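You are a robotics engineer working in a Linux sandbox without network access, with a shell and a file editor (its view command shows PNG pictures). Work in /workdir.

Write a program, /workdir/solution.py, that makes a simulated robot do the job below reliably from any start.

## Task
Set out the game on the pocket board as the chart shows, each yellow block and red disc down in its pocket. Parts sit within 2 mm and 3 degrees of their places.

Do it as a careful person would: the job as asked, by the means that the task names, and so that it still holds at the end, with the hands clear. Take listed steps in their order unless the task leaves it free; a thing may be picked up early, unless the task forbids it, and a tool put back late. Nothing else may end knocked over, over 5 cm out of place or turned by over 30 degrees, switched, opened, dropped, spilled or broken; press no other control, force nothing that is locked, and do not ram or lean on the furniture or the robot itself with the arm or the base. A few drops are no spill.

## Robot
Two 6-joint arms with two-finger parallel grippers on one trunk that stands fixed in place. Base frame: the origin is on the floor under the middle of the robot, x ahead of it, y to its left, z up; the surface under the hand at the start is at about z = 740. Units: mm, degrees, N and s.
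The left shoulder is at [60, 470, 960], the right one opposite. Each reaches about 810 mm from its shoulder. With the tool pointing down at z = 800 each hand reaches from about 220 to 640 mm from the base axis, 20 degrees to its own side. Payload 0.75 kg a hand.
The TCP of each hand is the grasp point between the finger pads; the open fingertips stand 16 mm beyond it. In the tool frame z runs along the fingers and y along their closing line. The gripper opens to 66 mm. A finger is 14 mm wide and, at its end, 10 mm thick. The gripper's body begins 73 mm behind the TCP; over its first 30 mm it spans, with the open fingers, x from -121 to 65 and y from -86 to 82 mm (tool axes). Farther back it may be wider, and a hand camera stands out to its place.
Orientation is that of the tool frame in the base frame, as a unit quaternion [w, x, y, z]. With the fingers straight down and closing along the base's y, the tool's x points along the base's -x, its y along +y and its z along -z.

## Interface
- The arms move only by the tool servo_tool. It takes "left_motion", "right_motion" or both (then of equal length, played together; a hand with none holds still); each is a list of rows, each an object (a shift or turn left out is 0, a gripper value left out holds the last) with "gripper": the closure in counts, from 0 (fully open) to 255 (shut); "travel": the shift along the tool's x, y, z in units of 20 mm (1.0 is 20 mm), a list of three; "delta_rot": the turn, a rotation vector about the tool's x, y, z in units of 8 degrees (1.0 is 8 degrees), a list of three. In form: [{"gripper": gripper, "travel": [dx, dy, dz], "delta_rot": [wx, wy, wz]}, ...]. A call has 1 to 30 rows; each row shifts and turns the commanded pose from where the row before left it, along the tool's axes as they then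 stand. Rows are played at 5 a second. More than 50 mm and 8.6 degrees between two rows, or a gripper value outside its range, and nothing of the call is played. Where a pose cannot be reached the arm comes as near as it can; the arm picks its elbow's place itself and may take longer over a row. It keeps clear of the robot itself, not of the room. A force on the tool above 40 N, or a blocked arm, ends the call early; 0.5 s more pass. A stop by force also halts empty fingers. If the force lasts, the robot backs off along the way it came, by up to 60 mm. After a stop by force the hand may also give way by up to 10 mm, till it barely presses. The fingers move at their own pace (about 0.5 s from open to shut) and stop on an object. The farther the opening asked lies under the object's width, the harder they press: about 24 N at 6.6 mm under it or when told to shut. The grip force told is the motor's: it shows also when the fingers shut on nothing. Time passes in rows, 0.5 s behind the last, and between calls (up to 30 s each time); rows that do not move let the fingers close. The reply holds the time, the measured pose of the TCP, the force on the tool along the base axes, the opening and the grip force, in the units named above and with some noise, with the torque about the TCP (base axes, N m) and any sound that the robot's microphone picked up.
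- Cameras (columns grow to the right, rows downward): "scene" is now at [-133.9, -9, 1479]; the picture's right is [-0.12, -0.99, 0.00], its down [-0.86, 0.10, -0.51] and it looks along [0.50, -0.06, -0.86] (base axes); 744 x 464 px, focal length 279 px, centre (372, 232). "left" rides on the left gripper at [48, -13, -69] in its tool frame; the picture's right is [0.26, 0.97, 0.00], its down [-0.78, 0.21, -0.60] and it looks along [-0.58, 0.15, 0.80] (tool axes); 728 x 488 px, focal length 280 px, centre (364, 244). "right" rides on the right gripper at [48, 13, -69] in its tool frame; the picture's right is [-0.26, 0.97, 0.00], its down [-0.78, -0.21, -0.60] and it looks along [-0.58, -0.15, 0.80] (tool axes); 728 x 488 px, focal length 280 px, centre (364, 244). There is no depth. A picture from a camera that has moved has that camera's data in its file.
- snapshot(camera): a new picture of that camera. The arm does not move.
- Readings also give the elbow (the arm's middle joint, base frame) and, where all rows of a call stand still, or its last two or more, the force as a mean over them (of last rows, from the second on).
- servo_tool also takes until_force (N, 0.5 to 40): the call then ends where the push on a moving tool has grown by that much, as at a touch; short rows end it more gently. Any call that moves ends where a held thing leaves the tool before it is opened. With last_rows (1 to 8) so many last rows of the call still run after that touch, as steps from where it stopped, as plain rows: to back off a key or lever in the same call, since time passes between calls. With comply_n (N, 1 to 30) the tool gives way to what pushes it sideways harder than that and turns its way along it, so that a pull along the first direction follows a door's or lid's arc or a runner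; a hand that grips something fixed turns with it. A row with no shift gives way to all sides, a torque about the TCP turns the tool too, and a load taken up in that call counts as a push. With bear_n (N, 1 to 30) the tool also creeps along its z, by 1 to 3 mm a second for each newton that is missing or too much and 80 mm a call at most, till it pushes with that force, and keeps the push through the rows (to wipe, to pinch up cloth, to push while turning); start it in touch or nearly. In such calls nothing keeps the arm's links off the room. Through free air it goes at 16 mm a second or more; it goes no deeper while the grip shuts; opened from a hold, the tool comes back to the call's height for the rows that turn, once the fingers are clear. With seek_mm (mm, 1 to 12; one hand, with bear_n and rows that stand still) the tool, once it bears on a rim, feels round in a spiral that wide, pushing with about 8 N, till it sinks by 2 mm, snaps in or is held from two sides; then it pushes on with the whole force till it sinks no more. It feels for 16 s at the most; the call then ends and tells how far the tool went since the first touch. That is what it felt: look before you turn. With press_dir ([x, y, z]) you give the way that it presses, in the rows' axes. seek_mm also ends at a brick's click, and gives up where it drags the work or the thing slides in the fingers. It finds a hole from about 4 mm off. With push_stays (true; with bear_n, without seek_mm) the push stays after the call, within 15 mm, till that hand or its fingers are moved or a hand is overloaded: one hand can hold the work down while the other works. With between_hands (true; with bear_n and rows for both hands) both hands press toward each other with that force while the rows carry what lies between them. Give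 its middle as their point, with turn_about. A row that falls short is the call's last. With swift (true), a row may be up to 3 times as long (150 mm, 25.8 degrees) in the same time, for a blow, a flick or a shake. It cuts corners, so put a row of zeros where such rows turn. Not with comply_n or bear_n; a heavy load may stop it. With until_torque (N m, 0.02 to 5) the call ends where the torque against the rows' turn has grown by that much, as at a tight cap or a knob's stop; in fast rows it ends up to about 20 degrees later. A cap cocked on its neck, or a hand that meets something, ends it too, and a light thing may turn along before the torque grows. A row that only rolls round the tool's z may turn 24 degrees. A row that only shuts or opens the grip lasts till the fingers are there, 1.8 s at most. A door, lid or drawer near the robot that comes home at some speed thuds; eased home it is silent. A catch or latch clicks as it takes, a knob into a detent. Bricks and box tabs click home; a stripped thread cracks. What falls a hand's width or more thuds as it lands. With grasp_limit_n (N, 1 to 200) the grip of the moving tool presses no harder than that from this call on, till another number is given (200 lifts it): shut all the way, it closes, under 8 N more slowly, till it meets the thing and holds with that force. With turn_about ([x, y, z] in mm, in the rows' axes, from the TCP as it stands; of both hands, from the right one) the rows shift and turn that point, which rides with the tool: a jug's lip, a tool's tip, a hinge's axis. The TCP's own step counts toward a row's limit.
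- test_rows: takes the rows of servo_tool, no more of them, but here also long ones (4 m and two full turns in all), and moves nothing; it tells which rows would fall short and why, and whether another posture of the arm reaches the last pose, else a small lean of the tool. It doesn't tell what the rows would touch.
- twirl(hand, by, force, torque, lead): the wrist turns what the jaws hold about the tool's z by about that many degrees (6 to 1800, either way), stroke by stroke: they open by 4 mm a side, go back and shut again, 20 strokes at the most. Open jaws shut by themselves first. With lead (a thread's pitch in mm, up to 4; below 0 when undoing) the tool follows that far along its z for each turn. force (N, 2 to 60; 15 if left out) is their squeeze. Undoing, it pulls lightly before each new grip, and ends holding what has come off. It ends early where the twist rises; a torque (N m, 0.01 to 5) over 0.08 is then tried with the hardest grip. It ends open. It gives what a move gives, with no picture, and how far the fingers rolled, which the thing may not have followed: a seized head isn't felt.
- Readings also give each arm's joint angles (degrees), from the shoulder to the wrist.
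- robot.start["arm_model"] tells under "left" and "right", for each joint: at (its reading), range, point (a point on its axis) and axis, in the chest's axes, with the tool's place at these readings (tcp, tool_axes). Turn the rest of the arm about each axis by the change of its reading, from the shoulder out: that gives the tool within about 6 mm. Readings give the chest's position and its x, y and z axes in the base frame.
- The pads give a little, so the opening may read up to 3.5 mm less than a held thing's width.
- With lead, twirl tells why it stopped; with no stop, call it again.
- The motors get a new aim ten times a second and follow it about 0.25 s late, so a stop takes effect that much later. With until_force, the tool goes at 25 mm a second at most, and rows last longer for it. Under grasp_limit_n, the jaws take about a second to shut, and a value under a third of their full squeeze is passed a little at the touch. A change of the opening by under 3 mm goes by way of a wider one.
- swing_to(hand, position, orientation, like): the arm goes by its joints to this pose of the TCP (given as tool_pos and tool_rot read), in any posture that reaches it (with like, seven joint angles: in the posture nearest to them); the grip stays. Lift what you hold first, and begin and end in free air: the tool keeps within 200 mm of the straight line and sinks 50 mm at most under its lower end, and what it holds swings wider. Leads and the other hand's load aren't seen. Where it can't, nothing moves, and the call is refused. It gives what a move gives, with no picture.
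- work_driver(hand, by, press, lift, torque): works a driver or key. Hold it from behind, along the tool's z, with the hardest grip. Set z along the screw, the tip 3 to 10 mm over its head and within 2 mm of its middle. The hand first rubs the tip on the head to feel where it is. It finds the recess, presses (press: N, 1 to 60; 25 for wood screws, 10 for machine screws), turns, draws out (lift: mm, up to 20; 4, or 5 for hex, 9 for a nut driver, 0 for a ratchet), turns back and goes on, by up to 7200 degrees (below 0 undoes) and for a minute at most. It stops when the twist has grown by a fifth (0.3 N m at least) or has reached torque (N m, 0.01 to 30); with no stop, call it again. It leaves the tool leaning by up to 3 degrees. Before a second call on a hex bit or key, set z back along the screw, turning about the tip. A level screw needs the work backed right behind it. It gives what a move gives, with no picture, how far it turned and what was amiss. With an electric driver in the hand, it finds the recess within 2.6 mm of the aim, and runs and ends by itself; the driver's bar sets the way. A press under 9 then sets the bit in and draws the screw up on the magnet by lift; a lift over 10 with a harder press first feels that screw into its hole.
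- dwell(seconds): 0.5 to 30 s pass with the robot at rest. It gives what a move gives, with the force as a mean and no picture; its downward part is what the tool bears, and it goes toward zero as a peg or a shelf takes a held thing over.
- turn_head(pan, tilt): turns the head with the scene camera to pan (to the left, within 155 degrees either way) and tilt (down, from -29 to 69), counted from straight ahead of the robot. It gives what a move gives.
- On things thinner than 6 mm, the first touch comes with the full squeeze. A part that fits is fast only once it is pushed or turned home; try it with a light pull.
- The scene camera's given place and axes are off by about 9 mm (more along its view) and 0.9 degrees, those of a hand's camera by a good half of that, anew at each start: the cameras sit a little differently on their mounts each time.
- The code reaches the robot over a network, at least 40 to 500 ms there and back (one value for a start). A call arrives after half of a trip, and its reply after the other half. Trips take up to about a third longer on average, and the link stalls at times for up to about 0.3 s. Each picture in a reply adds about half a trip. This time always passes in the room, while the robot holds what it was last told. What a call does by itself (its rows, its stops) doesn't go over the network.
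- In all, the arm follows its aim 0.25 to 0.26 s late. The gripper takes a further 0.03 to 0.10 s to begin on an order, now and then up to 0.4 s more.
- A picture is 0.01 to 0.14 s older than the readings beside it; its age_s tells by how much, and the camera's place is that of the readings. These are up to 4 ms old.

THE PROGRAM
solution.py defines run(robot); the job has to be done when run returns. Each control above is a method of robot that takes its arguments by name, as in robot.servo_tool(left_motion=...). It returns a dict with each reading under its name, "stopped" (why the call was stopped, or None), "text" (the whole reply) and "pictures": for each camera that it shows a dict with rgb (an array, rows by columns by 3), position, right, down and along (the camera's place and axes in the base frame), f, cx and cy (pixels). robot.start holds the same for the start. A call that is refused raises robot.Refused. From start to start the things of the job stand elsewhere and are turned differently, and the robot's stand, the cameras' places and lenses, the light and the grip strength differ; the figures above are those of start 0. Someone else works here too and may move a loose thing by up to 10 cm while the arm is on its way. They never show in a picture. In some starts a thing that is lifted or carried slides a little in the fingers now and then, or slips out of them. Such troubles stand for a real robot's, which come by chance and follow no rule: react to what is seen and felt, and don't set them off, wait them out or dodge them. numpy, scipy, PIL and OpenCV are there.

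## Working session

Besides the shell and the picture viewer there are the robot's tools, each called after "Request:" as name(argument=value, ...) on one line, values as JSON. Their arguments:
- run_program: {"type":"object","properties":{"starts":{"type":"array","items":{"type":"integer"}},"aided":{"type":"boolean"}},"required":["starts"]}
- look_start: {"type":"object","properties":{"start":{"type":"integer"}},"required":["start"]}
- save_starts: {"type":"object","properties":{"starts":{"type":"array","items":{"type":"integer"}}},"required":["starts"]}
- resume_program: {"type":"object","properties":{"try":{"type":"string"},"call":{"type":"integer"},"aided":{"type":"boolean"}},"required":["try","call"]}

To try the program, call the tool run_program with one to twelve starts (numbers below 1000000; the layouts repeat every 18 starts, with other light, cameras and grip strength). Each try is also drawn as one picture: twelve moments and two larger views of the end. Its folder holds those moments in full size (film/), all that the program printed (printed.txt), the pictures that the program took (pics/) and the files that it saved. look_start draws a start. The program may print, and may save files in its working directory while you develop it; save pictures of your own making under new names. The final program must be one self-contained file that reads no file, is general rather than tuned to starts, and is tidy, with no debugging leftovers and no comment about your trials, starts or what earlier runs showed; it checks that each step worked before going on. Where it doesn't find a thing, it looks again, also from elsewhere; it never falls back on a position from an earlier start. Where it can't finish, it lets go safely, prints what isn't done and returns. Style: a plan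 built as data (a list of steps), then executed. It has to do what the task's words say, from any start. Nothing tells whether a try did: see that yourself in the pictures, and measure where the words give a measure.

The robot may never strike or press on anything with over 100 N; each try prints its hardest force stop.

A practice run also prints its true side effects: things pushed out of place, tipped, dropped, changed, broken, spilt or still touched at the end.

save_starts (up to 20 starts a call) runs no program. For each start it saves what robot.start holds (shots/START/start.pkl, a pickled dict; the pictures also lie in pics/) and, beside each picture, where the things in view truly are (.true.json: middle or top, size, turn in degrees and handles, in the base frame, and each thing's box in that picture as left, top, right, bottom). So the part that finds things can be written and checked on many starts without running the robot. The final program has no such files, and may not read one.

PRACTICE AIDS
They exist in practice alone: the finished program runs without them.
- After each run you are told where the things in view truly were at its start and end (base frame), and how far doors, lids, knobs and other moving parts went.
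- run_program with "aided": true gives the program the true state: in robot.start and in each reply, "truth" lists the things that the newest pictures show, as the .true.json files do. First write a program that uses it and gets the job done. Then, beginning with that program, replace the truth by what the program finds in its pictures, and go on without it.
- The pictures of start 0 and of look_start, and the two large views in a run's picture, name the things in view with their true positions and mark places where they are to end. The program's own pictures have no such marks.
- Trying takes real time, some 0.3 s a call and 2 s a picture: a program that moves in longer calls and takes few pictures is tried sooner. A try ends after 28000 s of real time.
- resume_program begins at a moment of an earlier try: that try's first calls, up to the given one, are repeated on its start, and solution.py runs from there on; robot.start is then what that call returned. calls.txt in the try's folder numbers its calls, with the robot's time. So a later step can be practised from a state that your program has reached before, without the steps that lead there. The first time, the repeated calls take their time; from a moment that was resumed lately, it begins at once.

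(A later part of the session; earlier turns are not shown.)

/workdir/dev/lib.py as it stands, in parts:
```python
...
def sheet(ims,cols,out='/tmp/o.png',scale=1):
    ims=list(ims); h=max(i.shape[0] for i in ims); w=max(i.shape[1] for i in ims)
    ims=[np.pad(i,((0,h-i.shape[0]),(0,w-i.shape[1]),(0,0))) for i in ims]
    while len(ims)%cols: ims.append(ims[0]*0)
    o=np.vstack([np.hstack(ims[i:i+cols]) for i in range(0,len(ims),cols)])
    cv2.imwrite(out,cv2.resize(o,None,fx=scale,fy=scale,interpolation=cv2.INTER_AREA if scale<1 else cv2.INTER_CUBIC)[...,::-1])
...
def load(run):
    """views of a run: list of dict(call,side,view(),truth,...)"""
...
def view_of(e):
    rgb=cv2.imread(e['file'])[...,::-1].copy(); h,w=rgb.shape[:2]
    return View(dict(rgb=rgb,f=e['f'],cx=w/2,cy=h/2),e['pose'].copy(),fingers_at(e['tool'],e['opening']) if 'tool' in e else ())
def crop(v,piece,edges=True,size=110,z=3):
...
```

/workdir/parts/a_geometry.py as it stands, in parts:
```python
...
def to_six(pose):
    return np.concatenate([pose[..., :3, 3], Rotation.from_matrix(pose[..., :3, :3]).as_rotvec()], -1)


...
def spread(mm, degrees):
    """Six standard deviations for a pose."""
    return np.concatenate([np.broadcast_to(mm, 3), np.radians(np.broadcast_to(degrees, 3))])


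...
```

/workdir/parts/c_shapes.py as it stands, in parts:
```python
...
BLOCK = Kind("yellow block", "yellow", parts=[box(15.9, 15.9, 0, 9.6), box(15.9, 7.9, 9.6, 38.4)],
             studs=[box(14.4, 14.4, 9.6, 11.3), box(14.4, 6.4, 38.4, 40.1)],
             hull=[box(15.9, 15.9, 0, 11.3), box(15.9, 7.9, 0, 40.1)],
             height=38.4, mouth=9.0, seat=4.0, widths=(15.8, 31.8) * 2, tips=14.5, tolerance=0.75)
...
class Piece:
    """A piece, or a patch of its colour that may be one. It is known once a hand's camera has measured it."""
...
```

View /workdir/runs/014_start0/film.png

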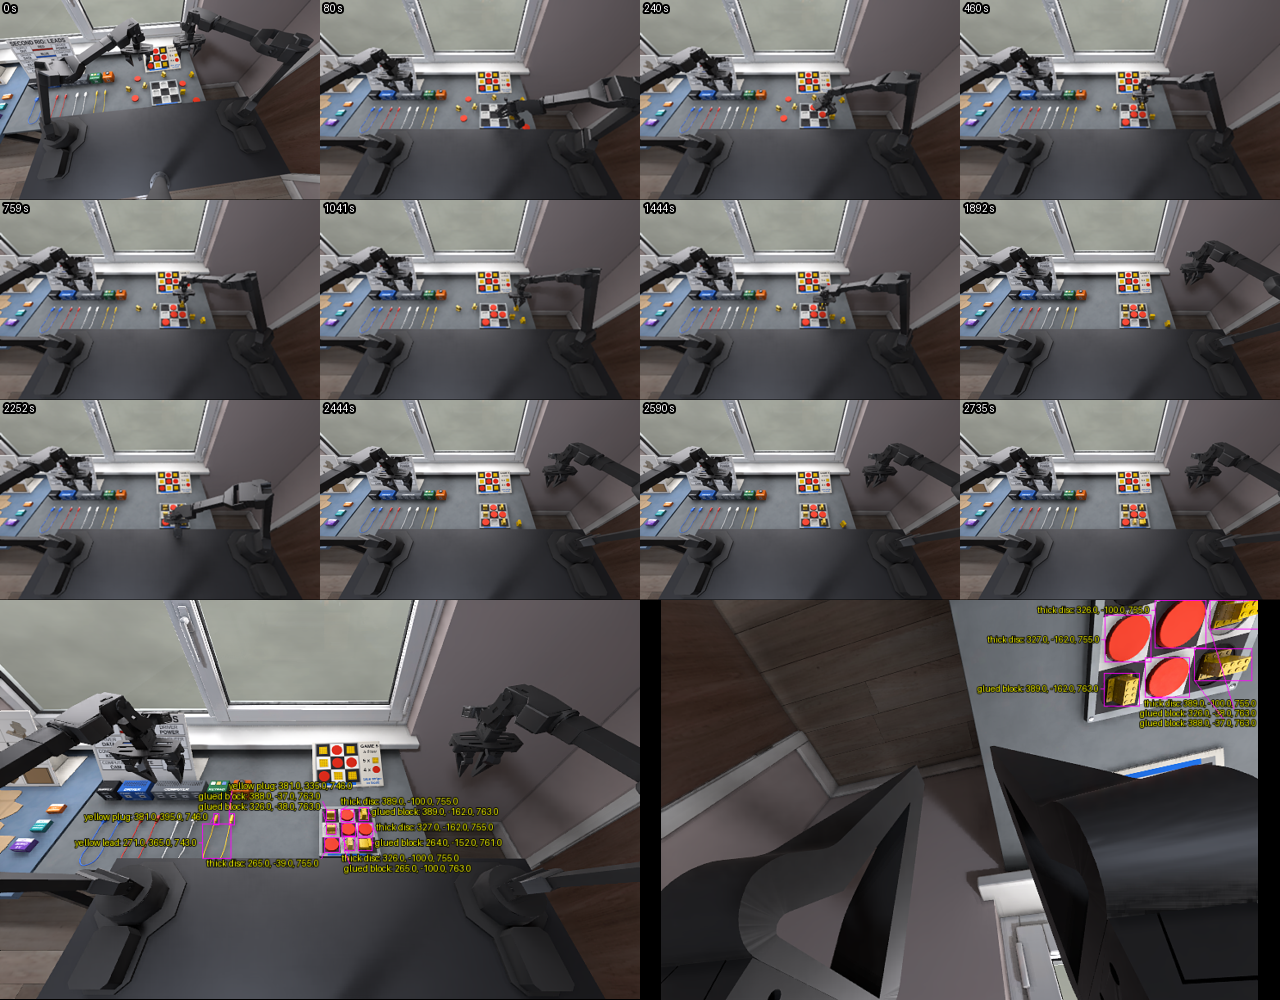

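```bash
cd /workdir/dev; cat > y1.py <<'E'
from lib import *
import lib; lib.note=lambda *a:None
V=load('014')
E=[e for e in V if e['side']!='scene' and e['opening']<33 and e['opening']>5]
print(len(E),[e['call'] for e in E])
ims=[]
last=-100
for k,e in enumerate(E):
    if k and abs(e['grip']-E[k-1]['grip']).max()<3 and e['call']-E[k-1]['call']<25: continue
    v=view_of(e)
    P=Piece(BLOCK,e['tool']@e['grip'])
    print(e['call'],e['side'],e['opening'],[(np.array(t['centre'])-[327,-100,740],t['yaw'],t['tilt']) for t in e['truth'] if 'block' in t['name'] and t['centre'][2]>770],P.middle,to_six(P.pose)/spread(1,1))
    ims+=crop(v,P,size=100,z=2)
sheet(ims[:24],6)
E
python3 y1.py
```

```text
118 [179, 188, 205, 217, 224, 232, 239, 261, 268, 275, 282, 289, 296, 308, 315, 322, 329, 336, 351, 354, 363, 380, 387, 399, 406, 418, 425, 437, 449, 456, 463, 470, 477, 484, 491, 498, 505, 512, 527, 530, 539, 551, 588, 595, 602, 609, 616, 623, 635, 642, 649, 656, 663, 670, 677, 684, 699, 702, 710, 744, 753, 770, 778, 792, 801, 815, 824, 838, 852, 871, 880, 929, 959, 963, 975, 983, 989, 1001, 1008, 1015, 1022, 1029, 1047, 1056, 1068, 1076, 1089, 1098, 1105, 1117, 1124, 1131, 1138, 1145, 1153, 1162, 1169, 1177, 1184, 1193, 1205, 1212, 1220, 1238, 1242, 1252, 1256, 1266, 1270, 1281, 1285, 1295, 1299, 1310, 1314, 1323, 1362, 1372]
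179 right 31.8 [] [ 121.34 -232.02   83.31] [ 121.64 -231.68   64.12    1.5     1.29 -165.04]
188 right 15.0 [(array([ 62., -62.,  46.]), -179.0, 0)] [ 63.17 -62.12  44.46] [ 63.31 -62.15  25.26  -0.1   -0.42  -0.07]
588 right 14.7 [(array([ 68., -61.,  44.]), 1.0, 23)] [ 62.32 -60.39  44.86] [ 62.36 -60.26  25.66   0.39  -0.1   -0.09]
744 left 32.0 [] [ 46.59 146.26  85.18] [ 50.63 144.91  66.46  -5.38 -11.68  12.34]
753 left 15.0 [(array([63., 61., 47.]), -90.0, 0)] [63.21 60.3  46.42] [63.27 60.22 27.22 -0.31  0.04 90.09]
792 right 31.9 [] [ -45.48 -196.45   83.78] [ -48.71 -196.53   64.86   -0.16    9.7     0.87]
801 right 14.9 [(array([-61., -60.,  47.]), 1.0, 1)] [-61.76 -60.91  45.04] [ -61.57  -60.79   25.84    0.91    0.54 -179.73]
929 right 14.9 [(array([-68., -64.,  47.]), 1.0, 15)] [-63.29 -64.49  48.76] [ -63.52  -64.37   29.56   -1.09    0.55 -179.88]
959 right 23.9 [] [ -91.67 -231.71  124.82] [ -86.79 -229.8   106.35    1.66  -15.95   30.63]
983 right 14.6 [(array([-59., -62.,  46.]), -179.0, 0)] [-58.97 -62.55  43.9 ] [-58.91 -62.58  24.7   -0.08  -0.16   0.22]
1323 right 14.7 [(array([-60.,  -2.,  36.]), 0.0, 1)] [-59.05  -2.45  33.71] [-58.9   -2.47  14.51  -0.06  -0.46  -0.38]
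1362 right 32.0 [] [-43.03 -15.07  78.08] [-49.71 -14.73  60.08   0.61  20.35  -2.36]
```

View /tmp/o.png

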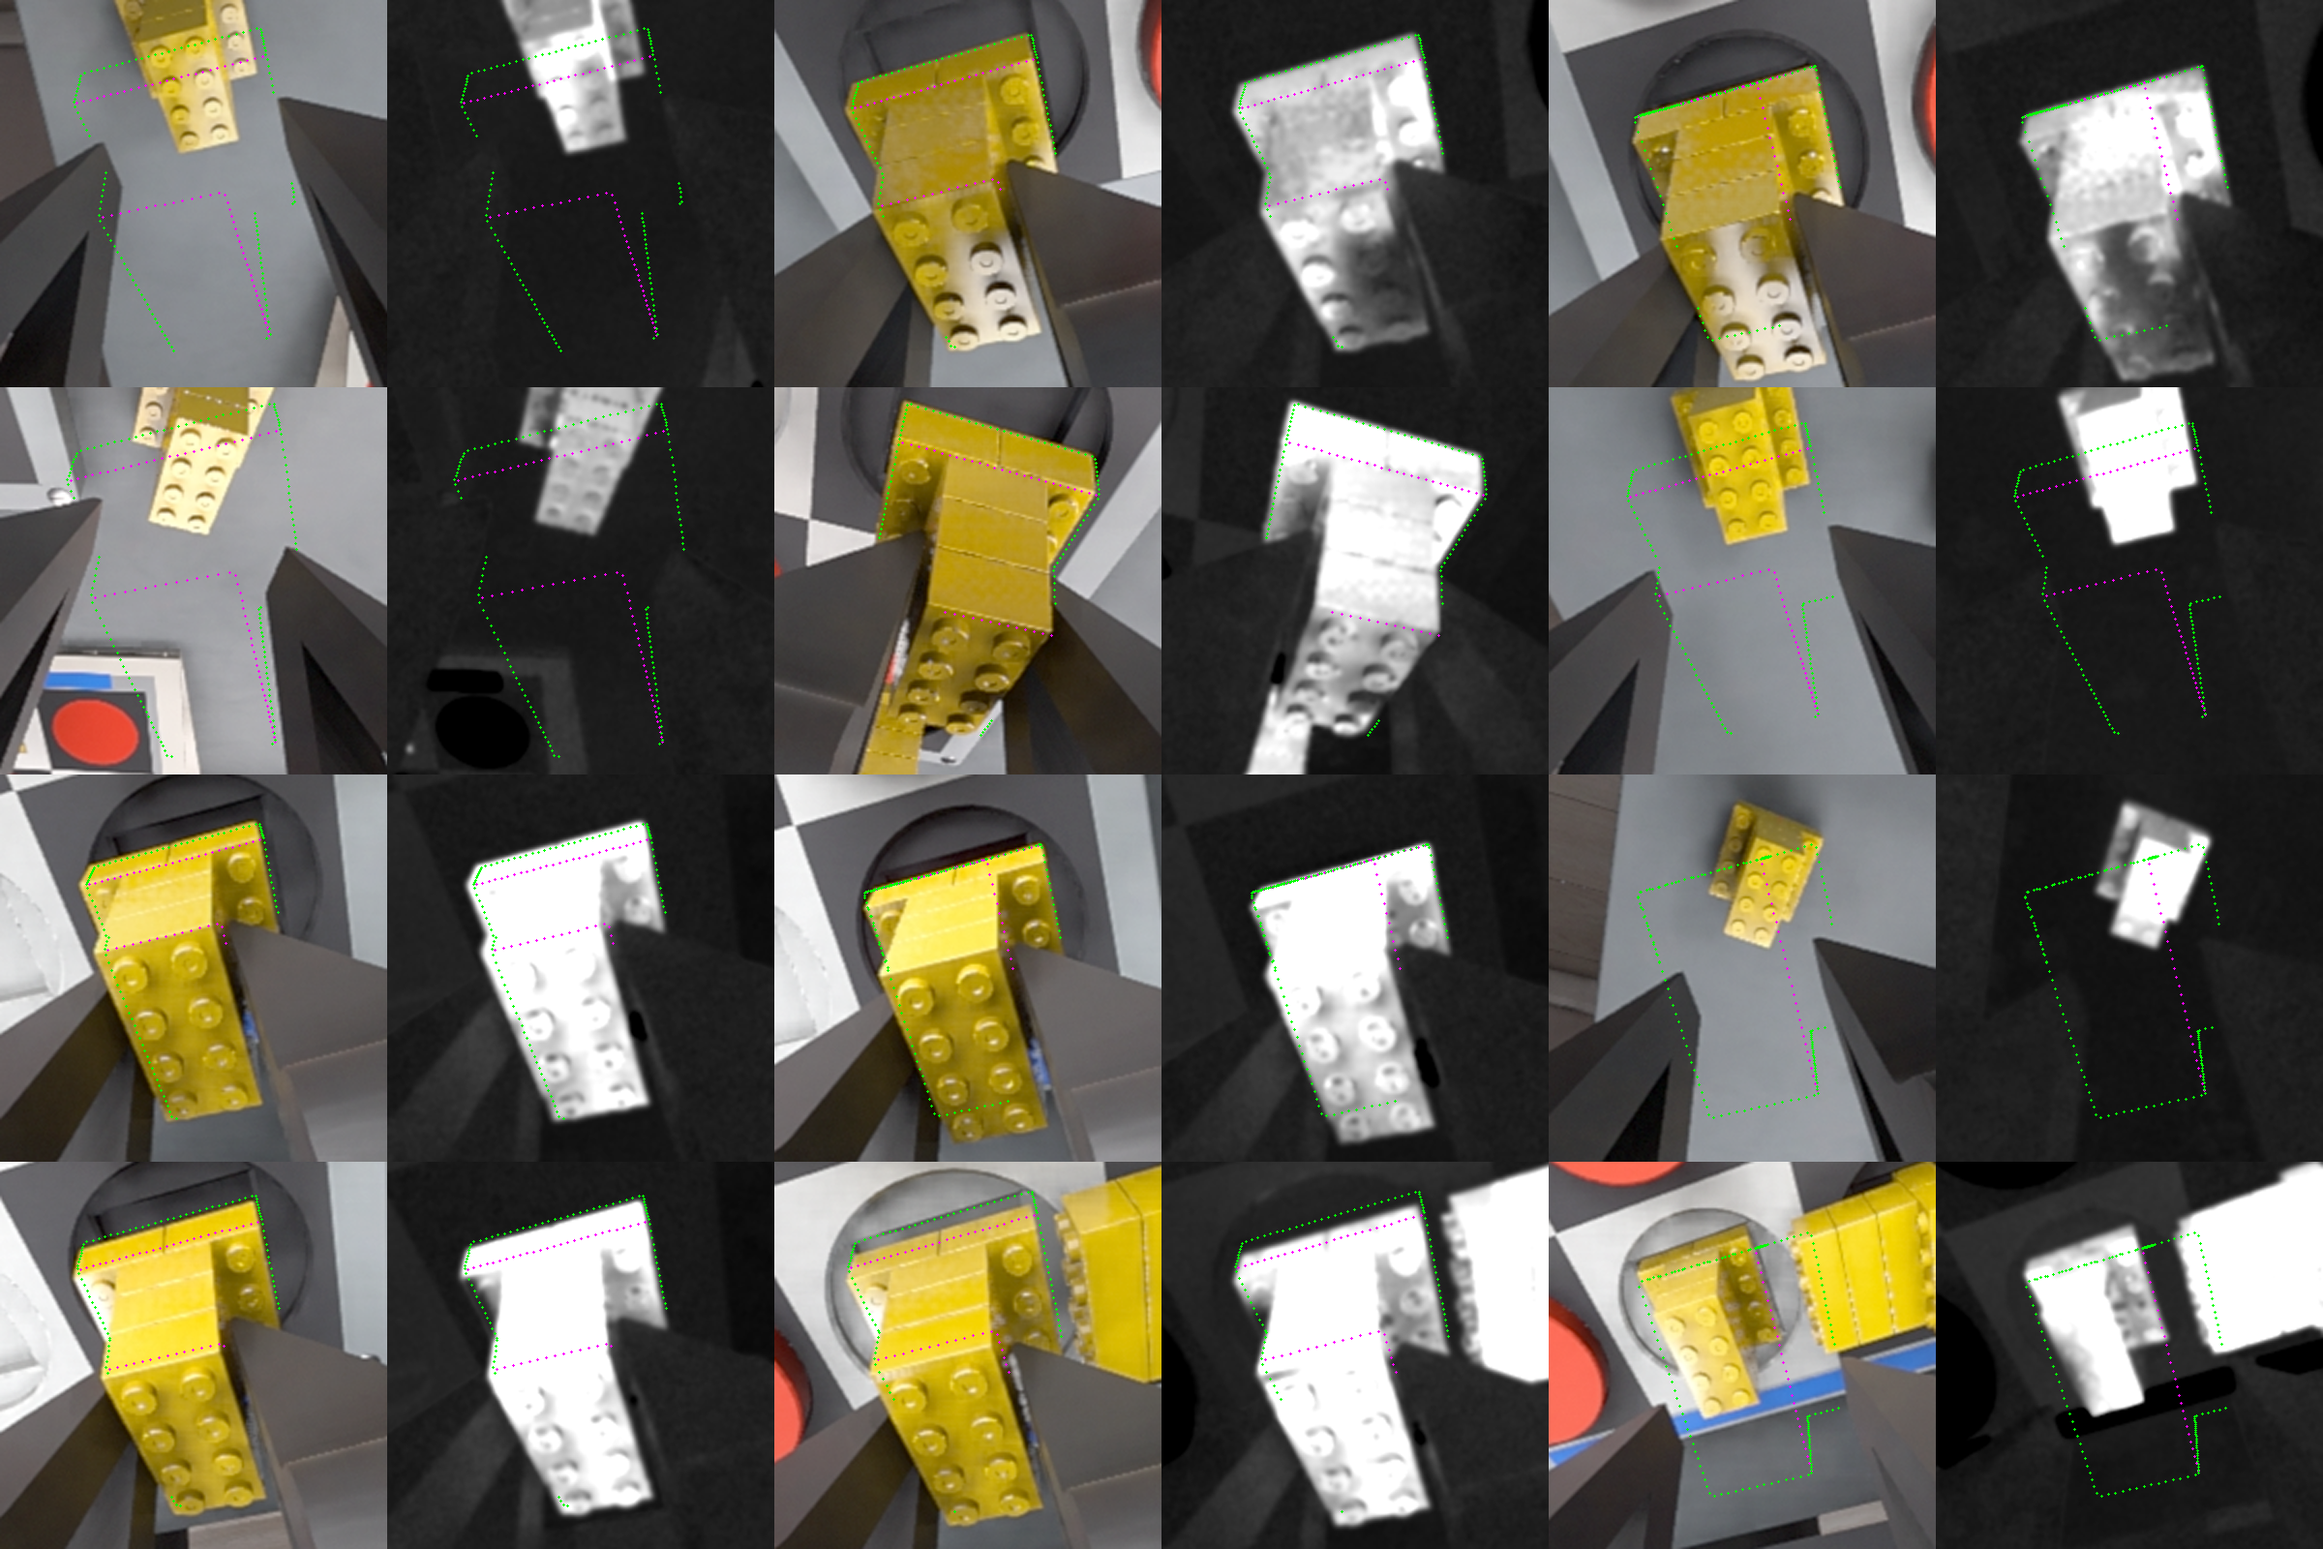

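```bash
cd /workdir; grep -v -E '^-- [0-9]+ (inspect|sweep)' runs/014_start0/notes.txt | cut -c1-150 | awk '/^-- 7[0-9][0-9] /{p=1} /^-- 11[0-9][0-9] /{p=0} p' | head -210
```

```text
-- 707 insert right [ 62. -62.]
carry cost 0.0 margin 30
board 151 151 [ 0.26 -0.06 -0.76 -0.01 -0.17 -0.02]
in hand 124 103 [ 0.41 -0.45  0.8  -0.19 -0.1   0.07]
gate 0 [0.25 0.87 9.35] [-1.3 -2.1  0.2] [0. 0.]
gate 1 [-1.5  -1.74  7.19] [-1.  -0.6  1.3] [-0.1  -0.35]
gate 2 [1.12 1.81 8.82] [-0.1  0.1  1.2] [0.5  0.35]
gate 3 [-0.78  1.17  8.  ] [0.6 0.9 1.4] [ 0.06 -0.38]
gate 4 [ 0.03 -0.72  7.03] [-0.7 -1.3  0.1] [ 0.37 -0.84]
lower [-0.35 -0.64  2.83] [ 0.5 -0.1  1.4]
push [-0.37 -0.65  0.62] [-0.2 -0.6  1.1]
-- 737 check right yellow[ 61.53 -62.78]
board 235 235 [-0.09 -0.05  0.33 -0.05 -0.19 -0.01]
locate yellow [ 61.17 -62.08   4.51  -1.43   0.31  -0.28] d 159 sought 188 share 0.79 fill 0.97
-- 740 pick left yellow[ 69.64 142.19] [62. 62.]
hold 2 (20, 0, 0) cost 1.5
locate yellow [ 69.46 142.26  -0.63   0.32  -0.12 163.51] d 146 sought 249 share 0.80 fill 0.97
hold 2 (20, 0, 0) cost 1.3
grasp miss [-0.58 -0.64  1.91] [0.4 0.2 0.8]
grasp miss [-1.08 -0.33 -1.1 ] [-1.   0.9  2.6]
width 15.0
-- 750 insert left [62. 62.]
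carry cost 0.6 margin 17
board 160 160 [-0.02 -0.15  0.07  0.01 -0.02  0.04]
in hand 152 130 [-0.31  0.49 -0.74  0.18 -0.12  0.06]
gate 0 [ 1.22 -0.23  8.38] [ 1.4 -1.1  1.1] [0. 0.]
gate 1 [-0.63  0.08  8.97] [ 0.8 -1.5  0.9] [-0.49  0.09]
lower [-0.24  1.1  -0.12] [-1.8  0.8  1.2]
-- 764 check left yellow[61.85 63.08]
board 299 299 [ 0.13  0.25 -0.21 -0.01  0.    0.  ]
locate yellow [61.23 63.33  4.6   0.16  0.15 89.95] d 152 sought 181 share 0.91 fill 0.91
-- 767 pick left yellow[ 54.15 262.43] [ 0. 62.]
hold 2 (10, 0, 0) cost 0.4
locate yellow [ 53.64 261.01  -2.54   0.38  -0.14  63.39] d 146 sought 255 share 0.88 fill 1.00
hold 2 (10, 0, 0) cost 0.2
grasp miss [-0.24 -1.88  0.59] [-0.2 -0.8  1. ]
width 14.9
-- 775 insert left [ 0. 62.]
carry cost 0.0 margin 19
board 166 166 [ 0.07 -0.11 -0.22  0.    0.02  0.03]
in hand 147 121 [ 2.07  0.35  0.75 -0.27  1.01  0.28]
gate 0 [-0.5   0.61  7.94] [-3.5  5.3  0.4] [0. 0.]
lower [-0.29  0.39  2.51] [-2.5  4.4  0.7]
push [-0.29  0.31 -0.84] [-3.4  3.9  1.4]
-- 785 check left yellow[-0.16 61.85]
board 403 403 [-0.15  0.01  0.06 -0.06  0.02 -0.01]
locate yellow [-0.58 61.74  3.45  0.65 -0.   89.9 ] d 153 sought 186 share 0.82 fill 0.97
-- 788 pick right yellow[ -49.4 -197.9] [-62. -62.]
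hold 0 (0, 0, 0) cost 0.7
locate yellow [ -48.58 -197.8    -1.62   -0.12    0.13   -0.17] d 155 sought 224 share 0.78 fill 1.00
hold 0 (0, 0, 0) cost 0.6
grasp miss [-1.45  3.35  0.78] [0.  1.2 2.2]
width 14.9
-- 797 insert right [-62. -62.]
carry cost 0.3 margin 31
board 179 179 [-0.19  0.08 -0.23  0.03  0.01 -0.01]
in hand 149 80 [ -0.44  -0.64   2.19  -0.64 -13.07   0.12]
gate 0 [-0.09  1.    8.54] [0.3 0.6 1.1] [0. 0.]
gate 1 [0.56 0.74 8.96] [0.3 0.5 0.9] [ 0.03 -0.4 ]
lower [0.44 0.76 4.65] [0.6 0.8 1.5]
push [0.43 0.65 4.47] [-0.6  0.9  1.3]
push [0.24 0.41 4.25] [-0.1  0.3  0.1]
board 179 179 [ 0.11 -0.25 -0.09 -0.03  0.05  0.01]
in hand 129 92 [-0.07 -0.13  0.57 -0.35 -2.28  0.22]
gate 2 [-0.42  0.15  9.28] [ 0.6 -1.8  0.9] [ 0.03 -0.4 ]
lower [-0.56 -0.    9.11] [-0.2 -1.7  0.3]
push [-0.55 -0.1   9.11] [ 0.  -0.3  1.1]
push [-0.63  0.09  9.03] [0.4 1.  1. ]
board 189 189 [-0.08  0.07 -0.26  0.02  0.01 -0.02]
in hand 129 95 [ 0.02 -0.06 -0.05 -0.24 -0.03 -0.09]
gate 3 [-1.61  0.08 10.19] [-1.3 -2.6  0.9] [ 0.03 -0.4 ]
gate 4 [-0.65  0.16  9.13] [-1.8 -0.7  1.5] [ 0.68 -0.43]
lower [-0.4   0.57  8.31] [-0.9 -2.   1.2]
push [-0.32  0.76  8.32] [-0.8 -0.4  1.1]
push [-0.32  0.85  8.32] [-0.1 -0.9  0.9]
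board 186 186 [ 0.01  0.09  0.18  0.02 -0.01  0.03]
in hand 129 94 [-0.05 -0.02  0.27 -0.14  0.05  0.15]
gate 5 [-2.13 -0.43  9.64] [-1.8 -1.8  2.4] [ 0.68 -0.43]
gate 6 [-0.38 -0.88  9.64] [-2.2 -1.8  5.1] [ 1.5  -0.26]
lower [-0.7   0.47  8.96] [-0.7 -1.7  1.5]
push [-0.8   0.59  8.62] [-0.3 -0.6  1.8]
push [-0.84  0.59  8.53] [ 0.4 -1.5  0.9]
board 186 186 [-0.18  0.07  0.15  0.    0.02  0.  ]
in hand 129 93 [ 0.    0.1  -0.71  0.43 -0.01 -0.  ]
gate 7 [-1.97 -0.05  9.58] [-0.7 -0.8  1.7] [ 1.5  -0.26]
gate 8 [-1.44 -0.21  8.42] [-1.4 -0.5  2.2] [ 1.5  -0.24]
gate 9 [-0.96 -0.12  8.51] [-1.5 -1.2  4.4] [ 1.5  -0.16]
lower [-1.15  0.52  7.09] [-0.4 -0.7  1.2]
push [-1.16  0.6   7.01] [ 0.  -1.2  1.7]
push [-1.16  0.6   7.01] [-1.4 -1.2  0.5]
board 193 193 [ 0.13 -0.07 -0.07 -0.02 -0.02 -0.01]
in hand 129 93 [-0.04 -0.08  0.49 -0.3   0.05 -0.04]
gate 10 [-0.57 -0.12 10.06] [-0.6 -0.5  1.9] [ 1.5  -0.16]
lower [-0.98  0.36  8.44] [-0.3 -0.2  1.6]
push [-0.94  0.42  7.95] [-1.  -0.8  2.3]
push [-1.33  0.44  7.8 ] [0.6 1.3 2.1]
board 185 185 [ 0.06  0.25 -0.2   0.    0.02  0.01]
in hand 141 100 [ 0.07 -0.08  0.29 -0.27 -0.06 -0.11]
gate 11 [-3.41 -2.26  9.94] [-1.4 -1.8  2.2] [ 1.5  -0.16]
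gate 12 [-3.   -0.93  9.7 ] [-2.8 -3.   9.2] [1.5  0.75]
gate 13 [-2.71  0.32  7.67] [-0.2 -1.2  1.6] [1.5  1.12]
gate 14 [-2.49  1.8   9.74] [-0.6  0.3  1.2] [1.5  0.99]
gate 15 [-2.96  0.26  8.88] [-0.2 -0.3  2.6] [1.5  0.27]
gate 16 [-1.84  0.07  9.52] [-0.3 -0.5  1.3] [1.5  0.17]
gate 17 [-2.08 -0.82  9.68] [-1.9 -2.4  5.7] [1.5  0.14]
gate 18 [-2.3   0.43  8.47] [0.4 0.4 1.6] [1.5  0.47]
gate 19 [-1.39  0.18  8.56] [0.6 0.2 1.3] [1.5 0.3]
lower [-1.4   0.17  8.48] [ 0.2 -0.4  1.4]
push [-1.45  0.18  8.33] [-1.   0.4  0.6]
push [-1.45  0.18  8.25] [-0.4  0.4  1. ]
board 183 183 [-0.21 -0.17 -0.03  0.    0.01  0.01]
in hand 141 100 [-0.06 -0.01  0.38 -0.08  0.04  0.14]
gate 20 [-3.24  0.11 10.02] [ 0.8 -0.5  1.5] [1.5 0.3]
gate 21 [-2.99 -1.69  9.9 ] [-1.5 -1.8  9.8] [1.5  0.25]
gate 22 [-2.74  0.58  8.16] [ 1.  -0.5  1.6] [1.5  0.93]
gate 23 [-2.24 -1.3   9.88] [-2.6 -2.6 10.5] [1.5 0.7]
TROUBLE 945 a yellow block does not go into its pocket
-- 945 recover left
-- 945 recover right
carry cost 2.4 margin 32
down [ -0.49 -14.06   5.17] [-1.7 -4.2 14.3]
-- 955 park left
-- 955 park right
-- 956 survey
truth g(253, -325, 759, 176, 0) t(389, -100, 755, 65, 0) g(326, -38, 763, 90, 0) g(389, -162, 763, 0, 0) t(327, -162, 755, -42, 0) t(326, -100, 755, -
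survey r[  0. -62.]0.14K r[-61.  62.]0.14K r[62. -0.]0.14K r[-1.  0.]0.10K y[ -18. -128.]0.16K y[61. 63.]0.15K y[-1. 62.]0.09K y[ 61. -62.]0.12K r[234
board 0 0 [0. 0. 0. 0. 0. 0.]
locate yellow [ -73.22 -225.06   -0.86    0.12   -0.1    -3.89] d 196 sought 252 share 0.81 fill 1.00
next yellow [ -73.22 -225.06] (-1, -1) 0.0 [('right', array([-62., -62.]))]
next yellow [ -17.88 -127.57] (-1, 0) 0.0 [('right', array([-62.,   0.]))]
-- 959 pick right yellow[ -73.22 -225.06] [-62. -62.]
hold 2 (10, 0, 0) cost 0.9
locate yellow [ -74.44 -224.5    -1.76    0.32   -0.65   -4.44] d 156 sought 268 share 0.85 fill 0.99
hold 2 (10, 0, 0) cost 0.1
STOP 966 time_s: 1914.9 | left_tool_pos: [296.6, 392.1, 1054.2] | left_tool_rot: [-0.016, -0.029, 0.999, -0.033] | left_force: [-0.1, 0.4, 0.2] | left
TROUBLE 966 the right arm was stopped: stopped in row 8 (right hand): the force on the tool passed its limit at 53 N (the readings are from after the 
-- 966 recover left
-- 966 recover right
-- 968 park left
-- 968 park right
-- 970 survey
truth g(253, -326, 759, 176, 0) t(389, -100, 755, 65, 0) g(326, -38, 763, 90, 0) g(389, -162, 763, 0, 0) t(327, -162, 755, -42, 0) t(326, -100, 755, -
survey r[  0. -62.]0.14K r[-61.  62.]0.14K r[62. -0.]0.14K r[-1.  0.]0.10K y[ -18. -128.]0.16K y[61. 63.]0.15K y[-1. 62.]0.09K y[ 61. -62.]0.12K y[ -7
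next yellow [ -74.44 -224.5 ] (-1, -1) 0.0 [('right', array([-62., -62.]))]
next yellow [ -17.88 -127.57] (-1, 0) 0.0 [('right', array([-62.,   0.]))]
-- 971 pick right yellow[ -74.44 -224.5 ] [-62. -62.]
hold 2 (10, 0, 0) cost 0.9
locate yellow [ -75.26 -225.51   -1.59    0.01   -0.67   -3.86] d 153 sought 230 share 0.90 fill 1.00
hold 2 (10, 0, 0) cost 0.0
grasp miss [-0.08  1.03  0.23] [ 0.8 -0.4  1.8]
width 14.6
-- 980 insert right [-62. -62.]
carry cost 0.0 margin 39
board 180 180 [-0.27  0.08 -0.39  0.03  0.01 -0.01]
in hand 155 38 [ 8.03  0.69 -2.99  1.06  8.76 -0.18]
gate 0 [0.26 1.01 8.18] [0.5 0.7 1.6] [0. 0.]
board 187 187 [ 0.13 -0.05  0.12 -0.   -0.02  0.01]
in hand 126 104 [-0.57  0.64  1.49  0.51  1.01  0.09]
gate 1 [ 1.73 -0.19  8.48] [1.1 0.8 0.2] [-0.1 -0.4]
gate 2 [0.22 0.81 8.52] [ 0.  -0.1  1.5] [-0.8  -0.33]
lower [0.15 0.98 4.73] [-0.5 -0.7 13.3]
board 179 179 [ 0.01  0.29 -0.12 -0.   -0.03 -0.01]
in hand 124 106 [ 0.15 -0.05  0.3   0.12  0.05 -0.  ]
gate 3 [-0.03 -0.19  8.21] [0.8 0.2 0. ] [-0.8  -0.33]
lower [ 0.2  -0.04  4.88] [-1.1 -2.9 11.5]
board 177 177 [ 0.07 -0.24  0.18  0.    0.08  0.01]
in hand 124 111 [ 0.09  0.01  0.12  0.14 -0.01  0.12]
gate 4 [ 0.09 -0.53  8.13] [-0.6 -0.8  0.5] [-0.8  -0.33]
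lower [ 0.31 -0.21  4.84] [-1.7 -2.2 10.5]
board 179 179 [ 0.04 -0.31 -0.27  0.   -0.07 -0.01]
in hand 124 103 [-0.05  0.01  0.03 -0.12  0.05 -0.16]
gate 5 [-0.49 -0.09  7.93] [1.5 0.5 1.4] [-0.8  -0.33]
lower [-0.2   0.39  5.05] [-1.7 -3.1 12. ]
board 176 176 [-0.22  0.21 -0.28  0.04 -0.04 -0.02]
in hand 124 110 [ 0.1  -0.    0.06  0.13 -0.05  0.14]
gate 6 [ 0.18 -0.64  7.45] [0.8 0.1 1.4] [-0.8  -0.33]
lower [0.6  0.19 5.58] [-2.  -3.  14.2]
board 179 179 [ 0.09 -0.01  0.16 -0.05  0.07  0.02]
in hand 124 102 [-0.05  0.03  0.05  0.    0.07 -0.17]
gate 7 [ 0.33 -1.25  7.83] [0.  0.1 1. ] [-0.8  -0.33]
gate 8 [-0.98 -0.05  6.91] [-1.4 -0.7  0.3] [-0.93  0.17]
lower [-2.83  0.13  2.78] [-0.1  1.3  1.8]
push [-2.6   0.16  0.95] [-1.5 -0.7  4.8]
-- 1041 check right yellow[-64.62 -61.78]
board 249 249 [ 0.02  0.16  0.26  0.01  0.04 -0.01]
locate yellow [-62.61 -62.3    3.53   0.14  -1.03   0.22] d 161 sought 188 share 0.85 fill 0.98
-- 1044 pick right yellow[ -17.88 -127.57] [-62.   0.]
hold 0 (10, 0, 0) cost 0.4
locate yellow [ -17.55 -126.27   -2.07    0.4     0.09   87.49] d 150 sought 229 share 0.78 fill 0.98
hold 0 (10, 0, 0) cost 0.1
grasp miss [1.25 1.93 1.89] [0.7 1.1 1.3]
grasp miss [ 1.16  1.44 -0.46] [1.2 1.2 0.9]
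width 14.9
-- 1053 insert right [-62.   0.]
carry cost 0.0 margin 36
board 168 168 [-0.4  -0.15 -0.32  0.05  0.08 -0.03]
in hand 181 129 [  3.1    0.43  -1.16  -0.1  -23.13   1.35]
gate 0 [ 1.12 -0.54  6.2 ] [ 1.   3.3 -2.6] [0. 0.]
gate 1 [0.03 0.77 8.65] [-0.1 -0.5  1.6] [-0.45  0.22]
lower [0.46 1.41 5.7 ] [-2.6 -5.5 13.3]
board 177 177 [ 0.04  0.29 -0.23  0.01  0.05  0.03]
in hand 131 78 [ 0.06  0.09  2.32 -0.05 -0.06  0.06]
gate 2 [-0.45  0.22  8.33] [0.4 0.6 3.4] [-0.45  0.22]
lower [-0.91  0.19  4.33] [ 0.1 -0.1  4.1]
push [-0.78  0.15  4.28] [-1.6  0.1  6.3]
board 177 177 [ 0.16 -0.15  0.02 -0.02 -0.01 -0.02]
in hand 131 77 [-0.01 -0.02  0.05 -0.02 -0.03 -0.08]
gate 3 [-0.08  1.08  9.04] [-1.  -2.8  3.9] [-0.45  0.22]
gate 4 [-0.5  -0.14  8.58] [1.  0.5 1.7] [-0.42 -0.22]
lower [-0.2   0.25  4.43] [-0.5  0.3  3.4]
```

```bash
cd /workdir/dev; python3 w6.py; cat > y2.py <<'E'
from lib import *
L=pickle.load(open('/workdir/runs/014_start0/log.pkl','rb'))
for e in L:
    if 1001<=e['call']<=1016 or 1029<=e['call']<=1038:
        if e['tag']=='view': print('   view',e['tool'][:3,3],(e['tool']@e['grip'])[:3,3]); continue
        r=e['reply']
        print(e['call'],e['tag'],r.get('right_tool_pos'),r.get('right_joint angles'),r.get('right_force'),r.get('right_gripper_width'),[t for t in r.get('truth',[]) if 'block' in t['name'] and t['centre'][2]>770])
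E
python3 y2.py
```

```text
983 [(array([-59., -62.,  46.]), -179.0, 0)] [-47.73 -62.22  41.17] [-50.6  -61.93  22.19   0.88   8.61   0.04]
989 [(array([-60., -62.,  47.]), -179.0, 0)] [-60.11 -62.07  46.32] [-60.45 -61.85  27.12   0.66   1.02   0.46]
1001 [(array([-60., -62.,  45.]), -180.0, 1)] [-59.83 -61.97  44.98] [-59.87 -61.84  25.78   0.39   0.13   0.11]
1008 [(array([-60., -60.,  44.]), -180.0, 1)] [-60.   -60.61  43.87] [-60.03 -60.41  24.68   0.58   0.08   0.26]
1015 [(array([-60., -61.,  44.]), -180.0, 1)] [-59.79 -61.1   44.79] [-59.76 -60.95  25.59   0.43  -0.08  -0.11]
1022 [(array([-60., -63.,  43.]), -179.0, 1)] [-60.14 -62.51  43.92] [-60.15 -62.35  24.72   0.46   0.02   0.52]
1029 [(array([-60., -61.,  44.]), -180.0, 1)] [-60.   -61.    44.57] [-59.96 -60.76  25.37   0.7   -0.11   0.06]
1001 snapshot None None None None [{'name': 'glued block', 'centre': [267.0, -162.0, 785.0], 'size': [32.0, 32.0, 38.0], 'yaw': -180.0, 'tilt': 1, 'foot_top_z': [765.0, 804.0]}]
   view [-61.9 -62.   55.7] [-60.04 -61.48  25.31]
1002 servo_tool [262.8, -159.7, 780.5] [52.7, 26.3, 0.0, 112.1, 10.6, 46.6, -132.8] [0.8, 0.2, 0.0] 14.6 []
1003 servo_tool [263.0, -159.6, 777.2] [52.7, 26.8, 0.0, 112.1, 10.6, 46.0, -132.8] [-1.1, -2.9, 11.5] 14.6 []
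1004 servo_tool [262.6, -160.4, 788.2] [52.8, 25.2, 0.0, 112.1, 10.2, 47.7, -132.4] [0.0, 0.0, -2.2] 14.6 []
1005 servo_tool [251.7, -154.9, 817.6] [53.9, 21.3, 0.0, 111.5, 11.3, 52.7, -130.0] [0.0, -0.1, -2.6] 14.6 []
1006 servo_tool [260.7, -160.8, 818.1] [52.7, 21.2, 0.0, 111.4, 10.0, 52.8, -132.1] [-0.7, 0.9, -2.6] 14.6 []
1007 servo_tool [262.7, -157.8, 793.4] [52.6, 24.7, 0.0, 111.6, 10.9, 48.7, -133.2] [1.3, 0.5, 1.1] 14.6 []
1008 snapshot None None None None [{'name': 'glued block', 'centre': [267.0, -160.0, 784.0], 'size': [32.0, 32.0, 38.0], 'yaw': -180.0, 'tilt': 1, 'foot_top_z': [764.0, 803.0]}]
   view [-62.   -61.17  54.87] [-60.02 -60.67  24.78]
1009 servo_tool [262.9, -160.3, 780.6] [52.6, 26.3, 0.0, 112.1, 10.6, 46.6, -132.7] [-0.6, -0.8, 0.5] 14.6 []
1010 servo_tool [263.1, -160.0, 777.3] [52.6, 26.8, 0.0, 112.1, 10.6, 46.1, -132.7] [-1.7, -2.2, 10.5] 14.6 []
1011 servo_tool [262.8, -160.0, 788.6] [52.7, 25.3, 0.0, 111.8, 10.1, 48.1, -131.9] [-0.4, -0.4, -2.1] 14.6 []
1012 servo_tool [253.0, -154.1, 817.3] [53.9, 21.4, 0.0, 111.4, 11.0, 52.4, -129.5] [0.0, 0.4, -2.3] 14.6 []
1013 servo_tool [261.9, -160.5, 818.7] [52.6, 21.3, 0.0, 111.0, 9.9, 53.2, -131.7] [-0.2, -0.6, -2.4] 14.6 []
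1014 servo_tool [262.7, -158.4, 794.3] [52.7, 24.5, 0.0, 111.8, 10.7, 48.5, -132.8] [0.8, -0.1, 1.1] 14.6 []
1015 snapshot None None None None [{'name': 'glued block', 'centre': [267.0, -161.0, 784.0], 'size': [32.0, 32.0, 38.0], 'yaw': -180.0, 'tilt': 1, 'foot_top_z': [765.0, 804.0]}]
   view [-61.95 -61.74  55.17] [-59.71 -61.27  25.21]
1016 servo_tool [262.5, -160.2, 780.0] [52.6, 26.4, 0.0, 112.2, 10.8, 46.6, -132.8] [1.5, 0.5, 1.4] 14.6 []
1029 snapshot None None None None [{'name': 'glued block', 'centre': [267.0, -161.0, 784.0], 'size': [32.0, 32.0, 38.0], 'yaw': -180.0, 'tilt': 1, 'foot_top_z': [765.0, 804.0]}]
   view [-62.04 -61.35  55.45] [-59.78 -60.81  25.58]
1030 servo_tool [263.1, -161.0, 779.7] [52.6, 26.5, 0.0, 112.1, 10.4, 46.8, -132.7] [0.0, 0.1, 1.0] 14.6 []
1031 servo_tool [262.8, -161.2, 789.3] [52.8, 25.2, 0.0, 111.8, 9.7, 48.5, -131.9] [0.1, -0.1, -2.5] 14.6 []
1032 servo_tool [252.9, -153.2, 817.5] [54.0, 21.5, 0.0, 111.1, 10.9, 52.7, -129.4] [0.1, -0.3, -2.3] 14.6 []
1033 servo_tool [262.1, -159.9, 818.1] [52.7, 21.4, 0.0, 111.0, 9.8, 52.9, -131.8] [0.0, 0.3, -3.3] 14.6 []
1034 servo_tool [262.7, -159.4, 793.1] [52.7, 24.6, 0.0, 111.9, 10.4, 48.5, -132.8] [-0.1, 0.7, 0.3] 14.6 []
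1035 servo_tool [261.8, -160.0, 778.8] [52.7, 26.6, 0.0, 112.1, 10.7, 46.5, -133.2] [-1.4, -0.7, 0.3] 14.6 []
1036 servo_tool [260.1, -159.8, 774.7] [52.9, 27.3, 0.0, 112.1, 10.9, 46.1, -133.2] [-0.1, 1.3, 1.8] 14.6 []
1037 servo_tool [260.4, -159.7, 772.8] [52.9, 27.5, 0.0, 112.1, 10.9, 45.9, -133.2] [-1.5, -0.7, 4.8] 14.6 []
1038 servo_tool [260.4, -159.6, 772.8] [52.9, 27.5, 0.0, 112.1, 10.9, 46.0, -133.3] [-0.2, -1.1, 2.0] 14.6 []
```

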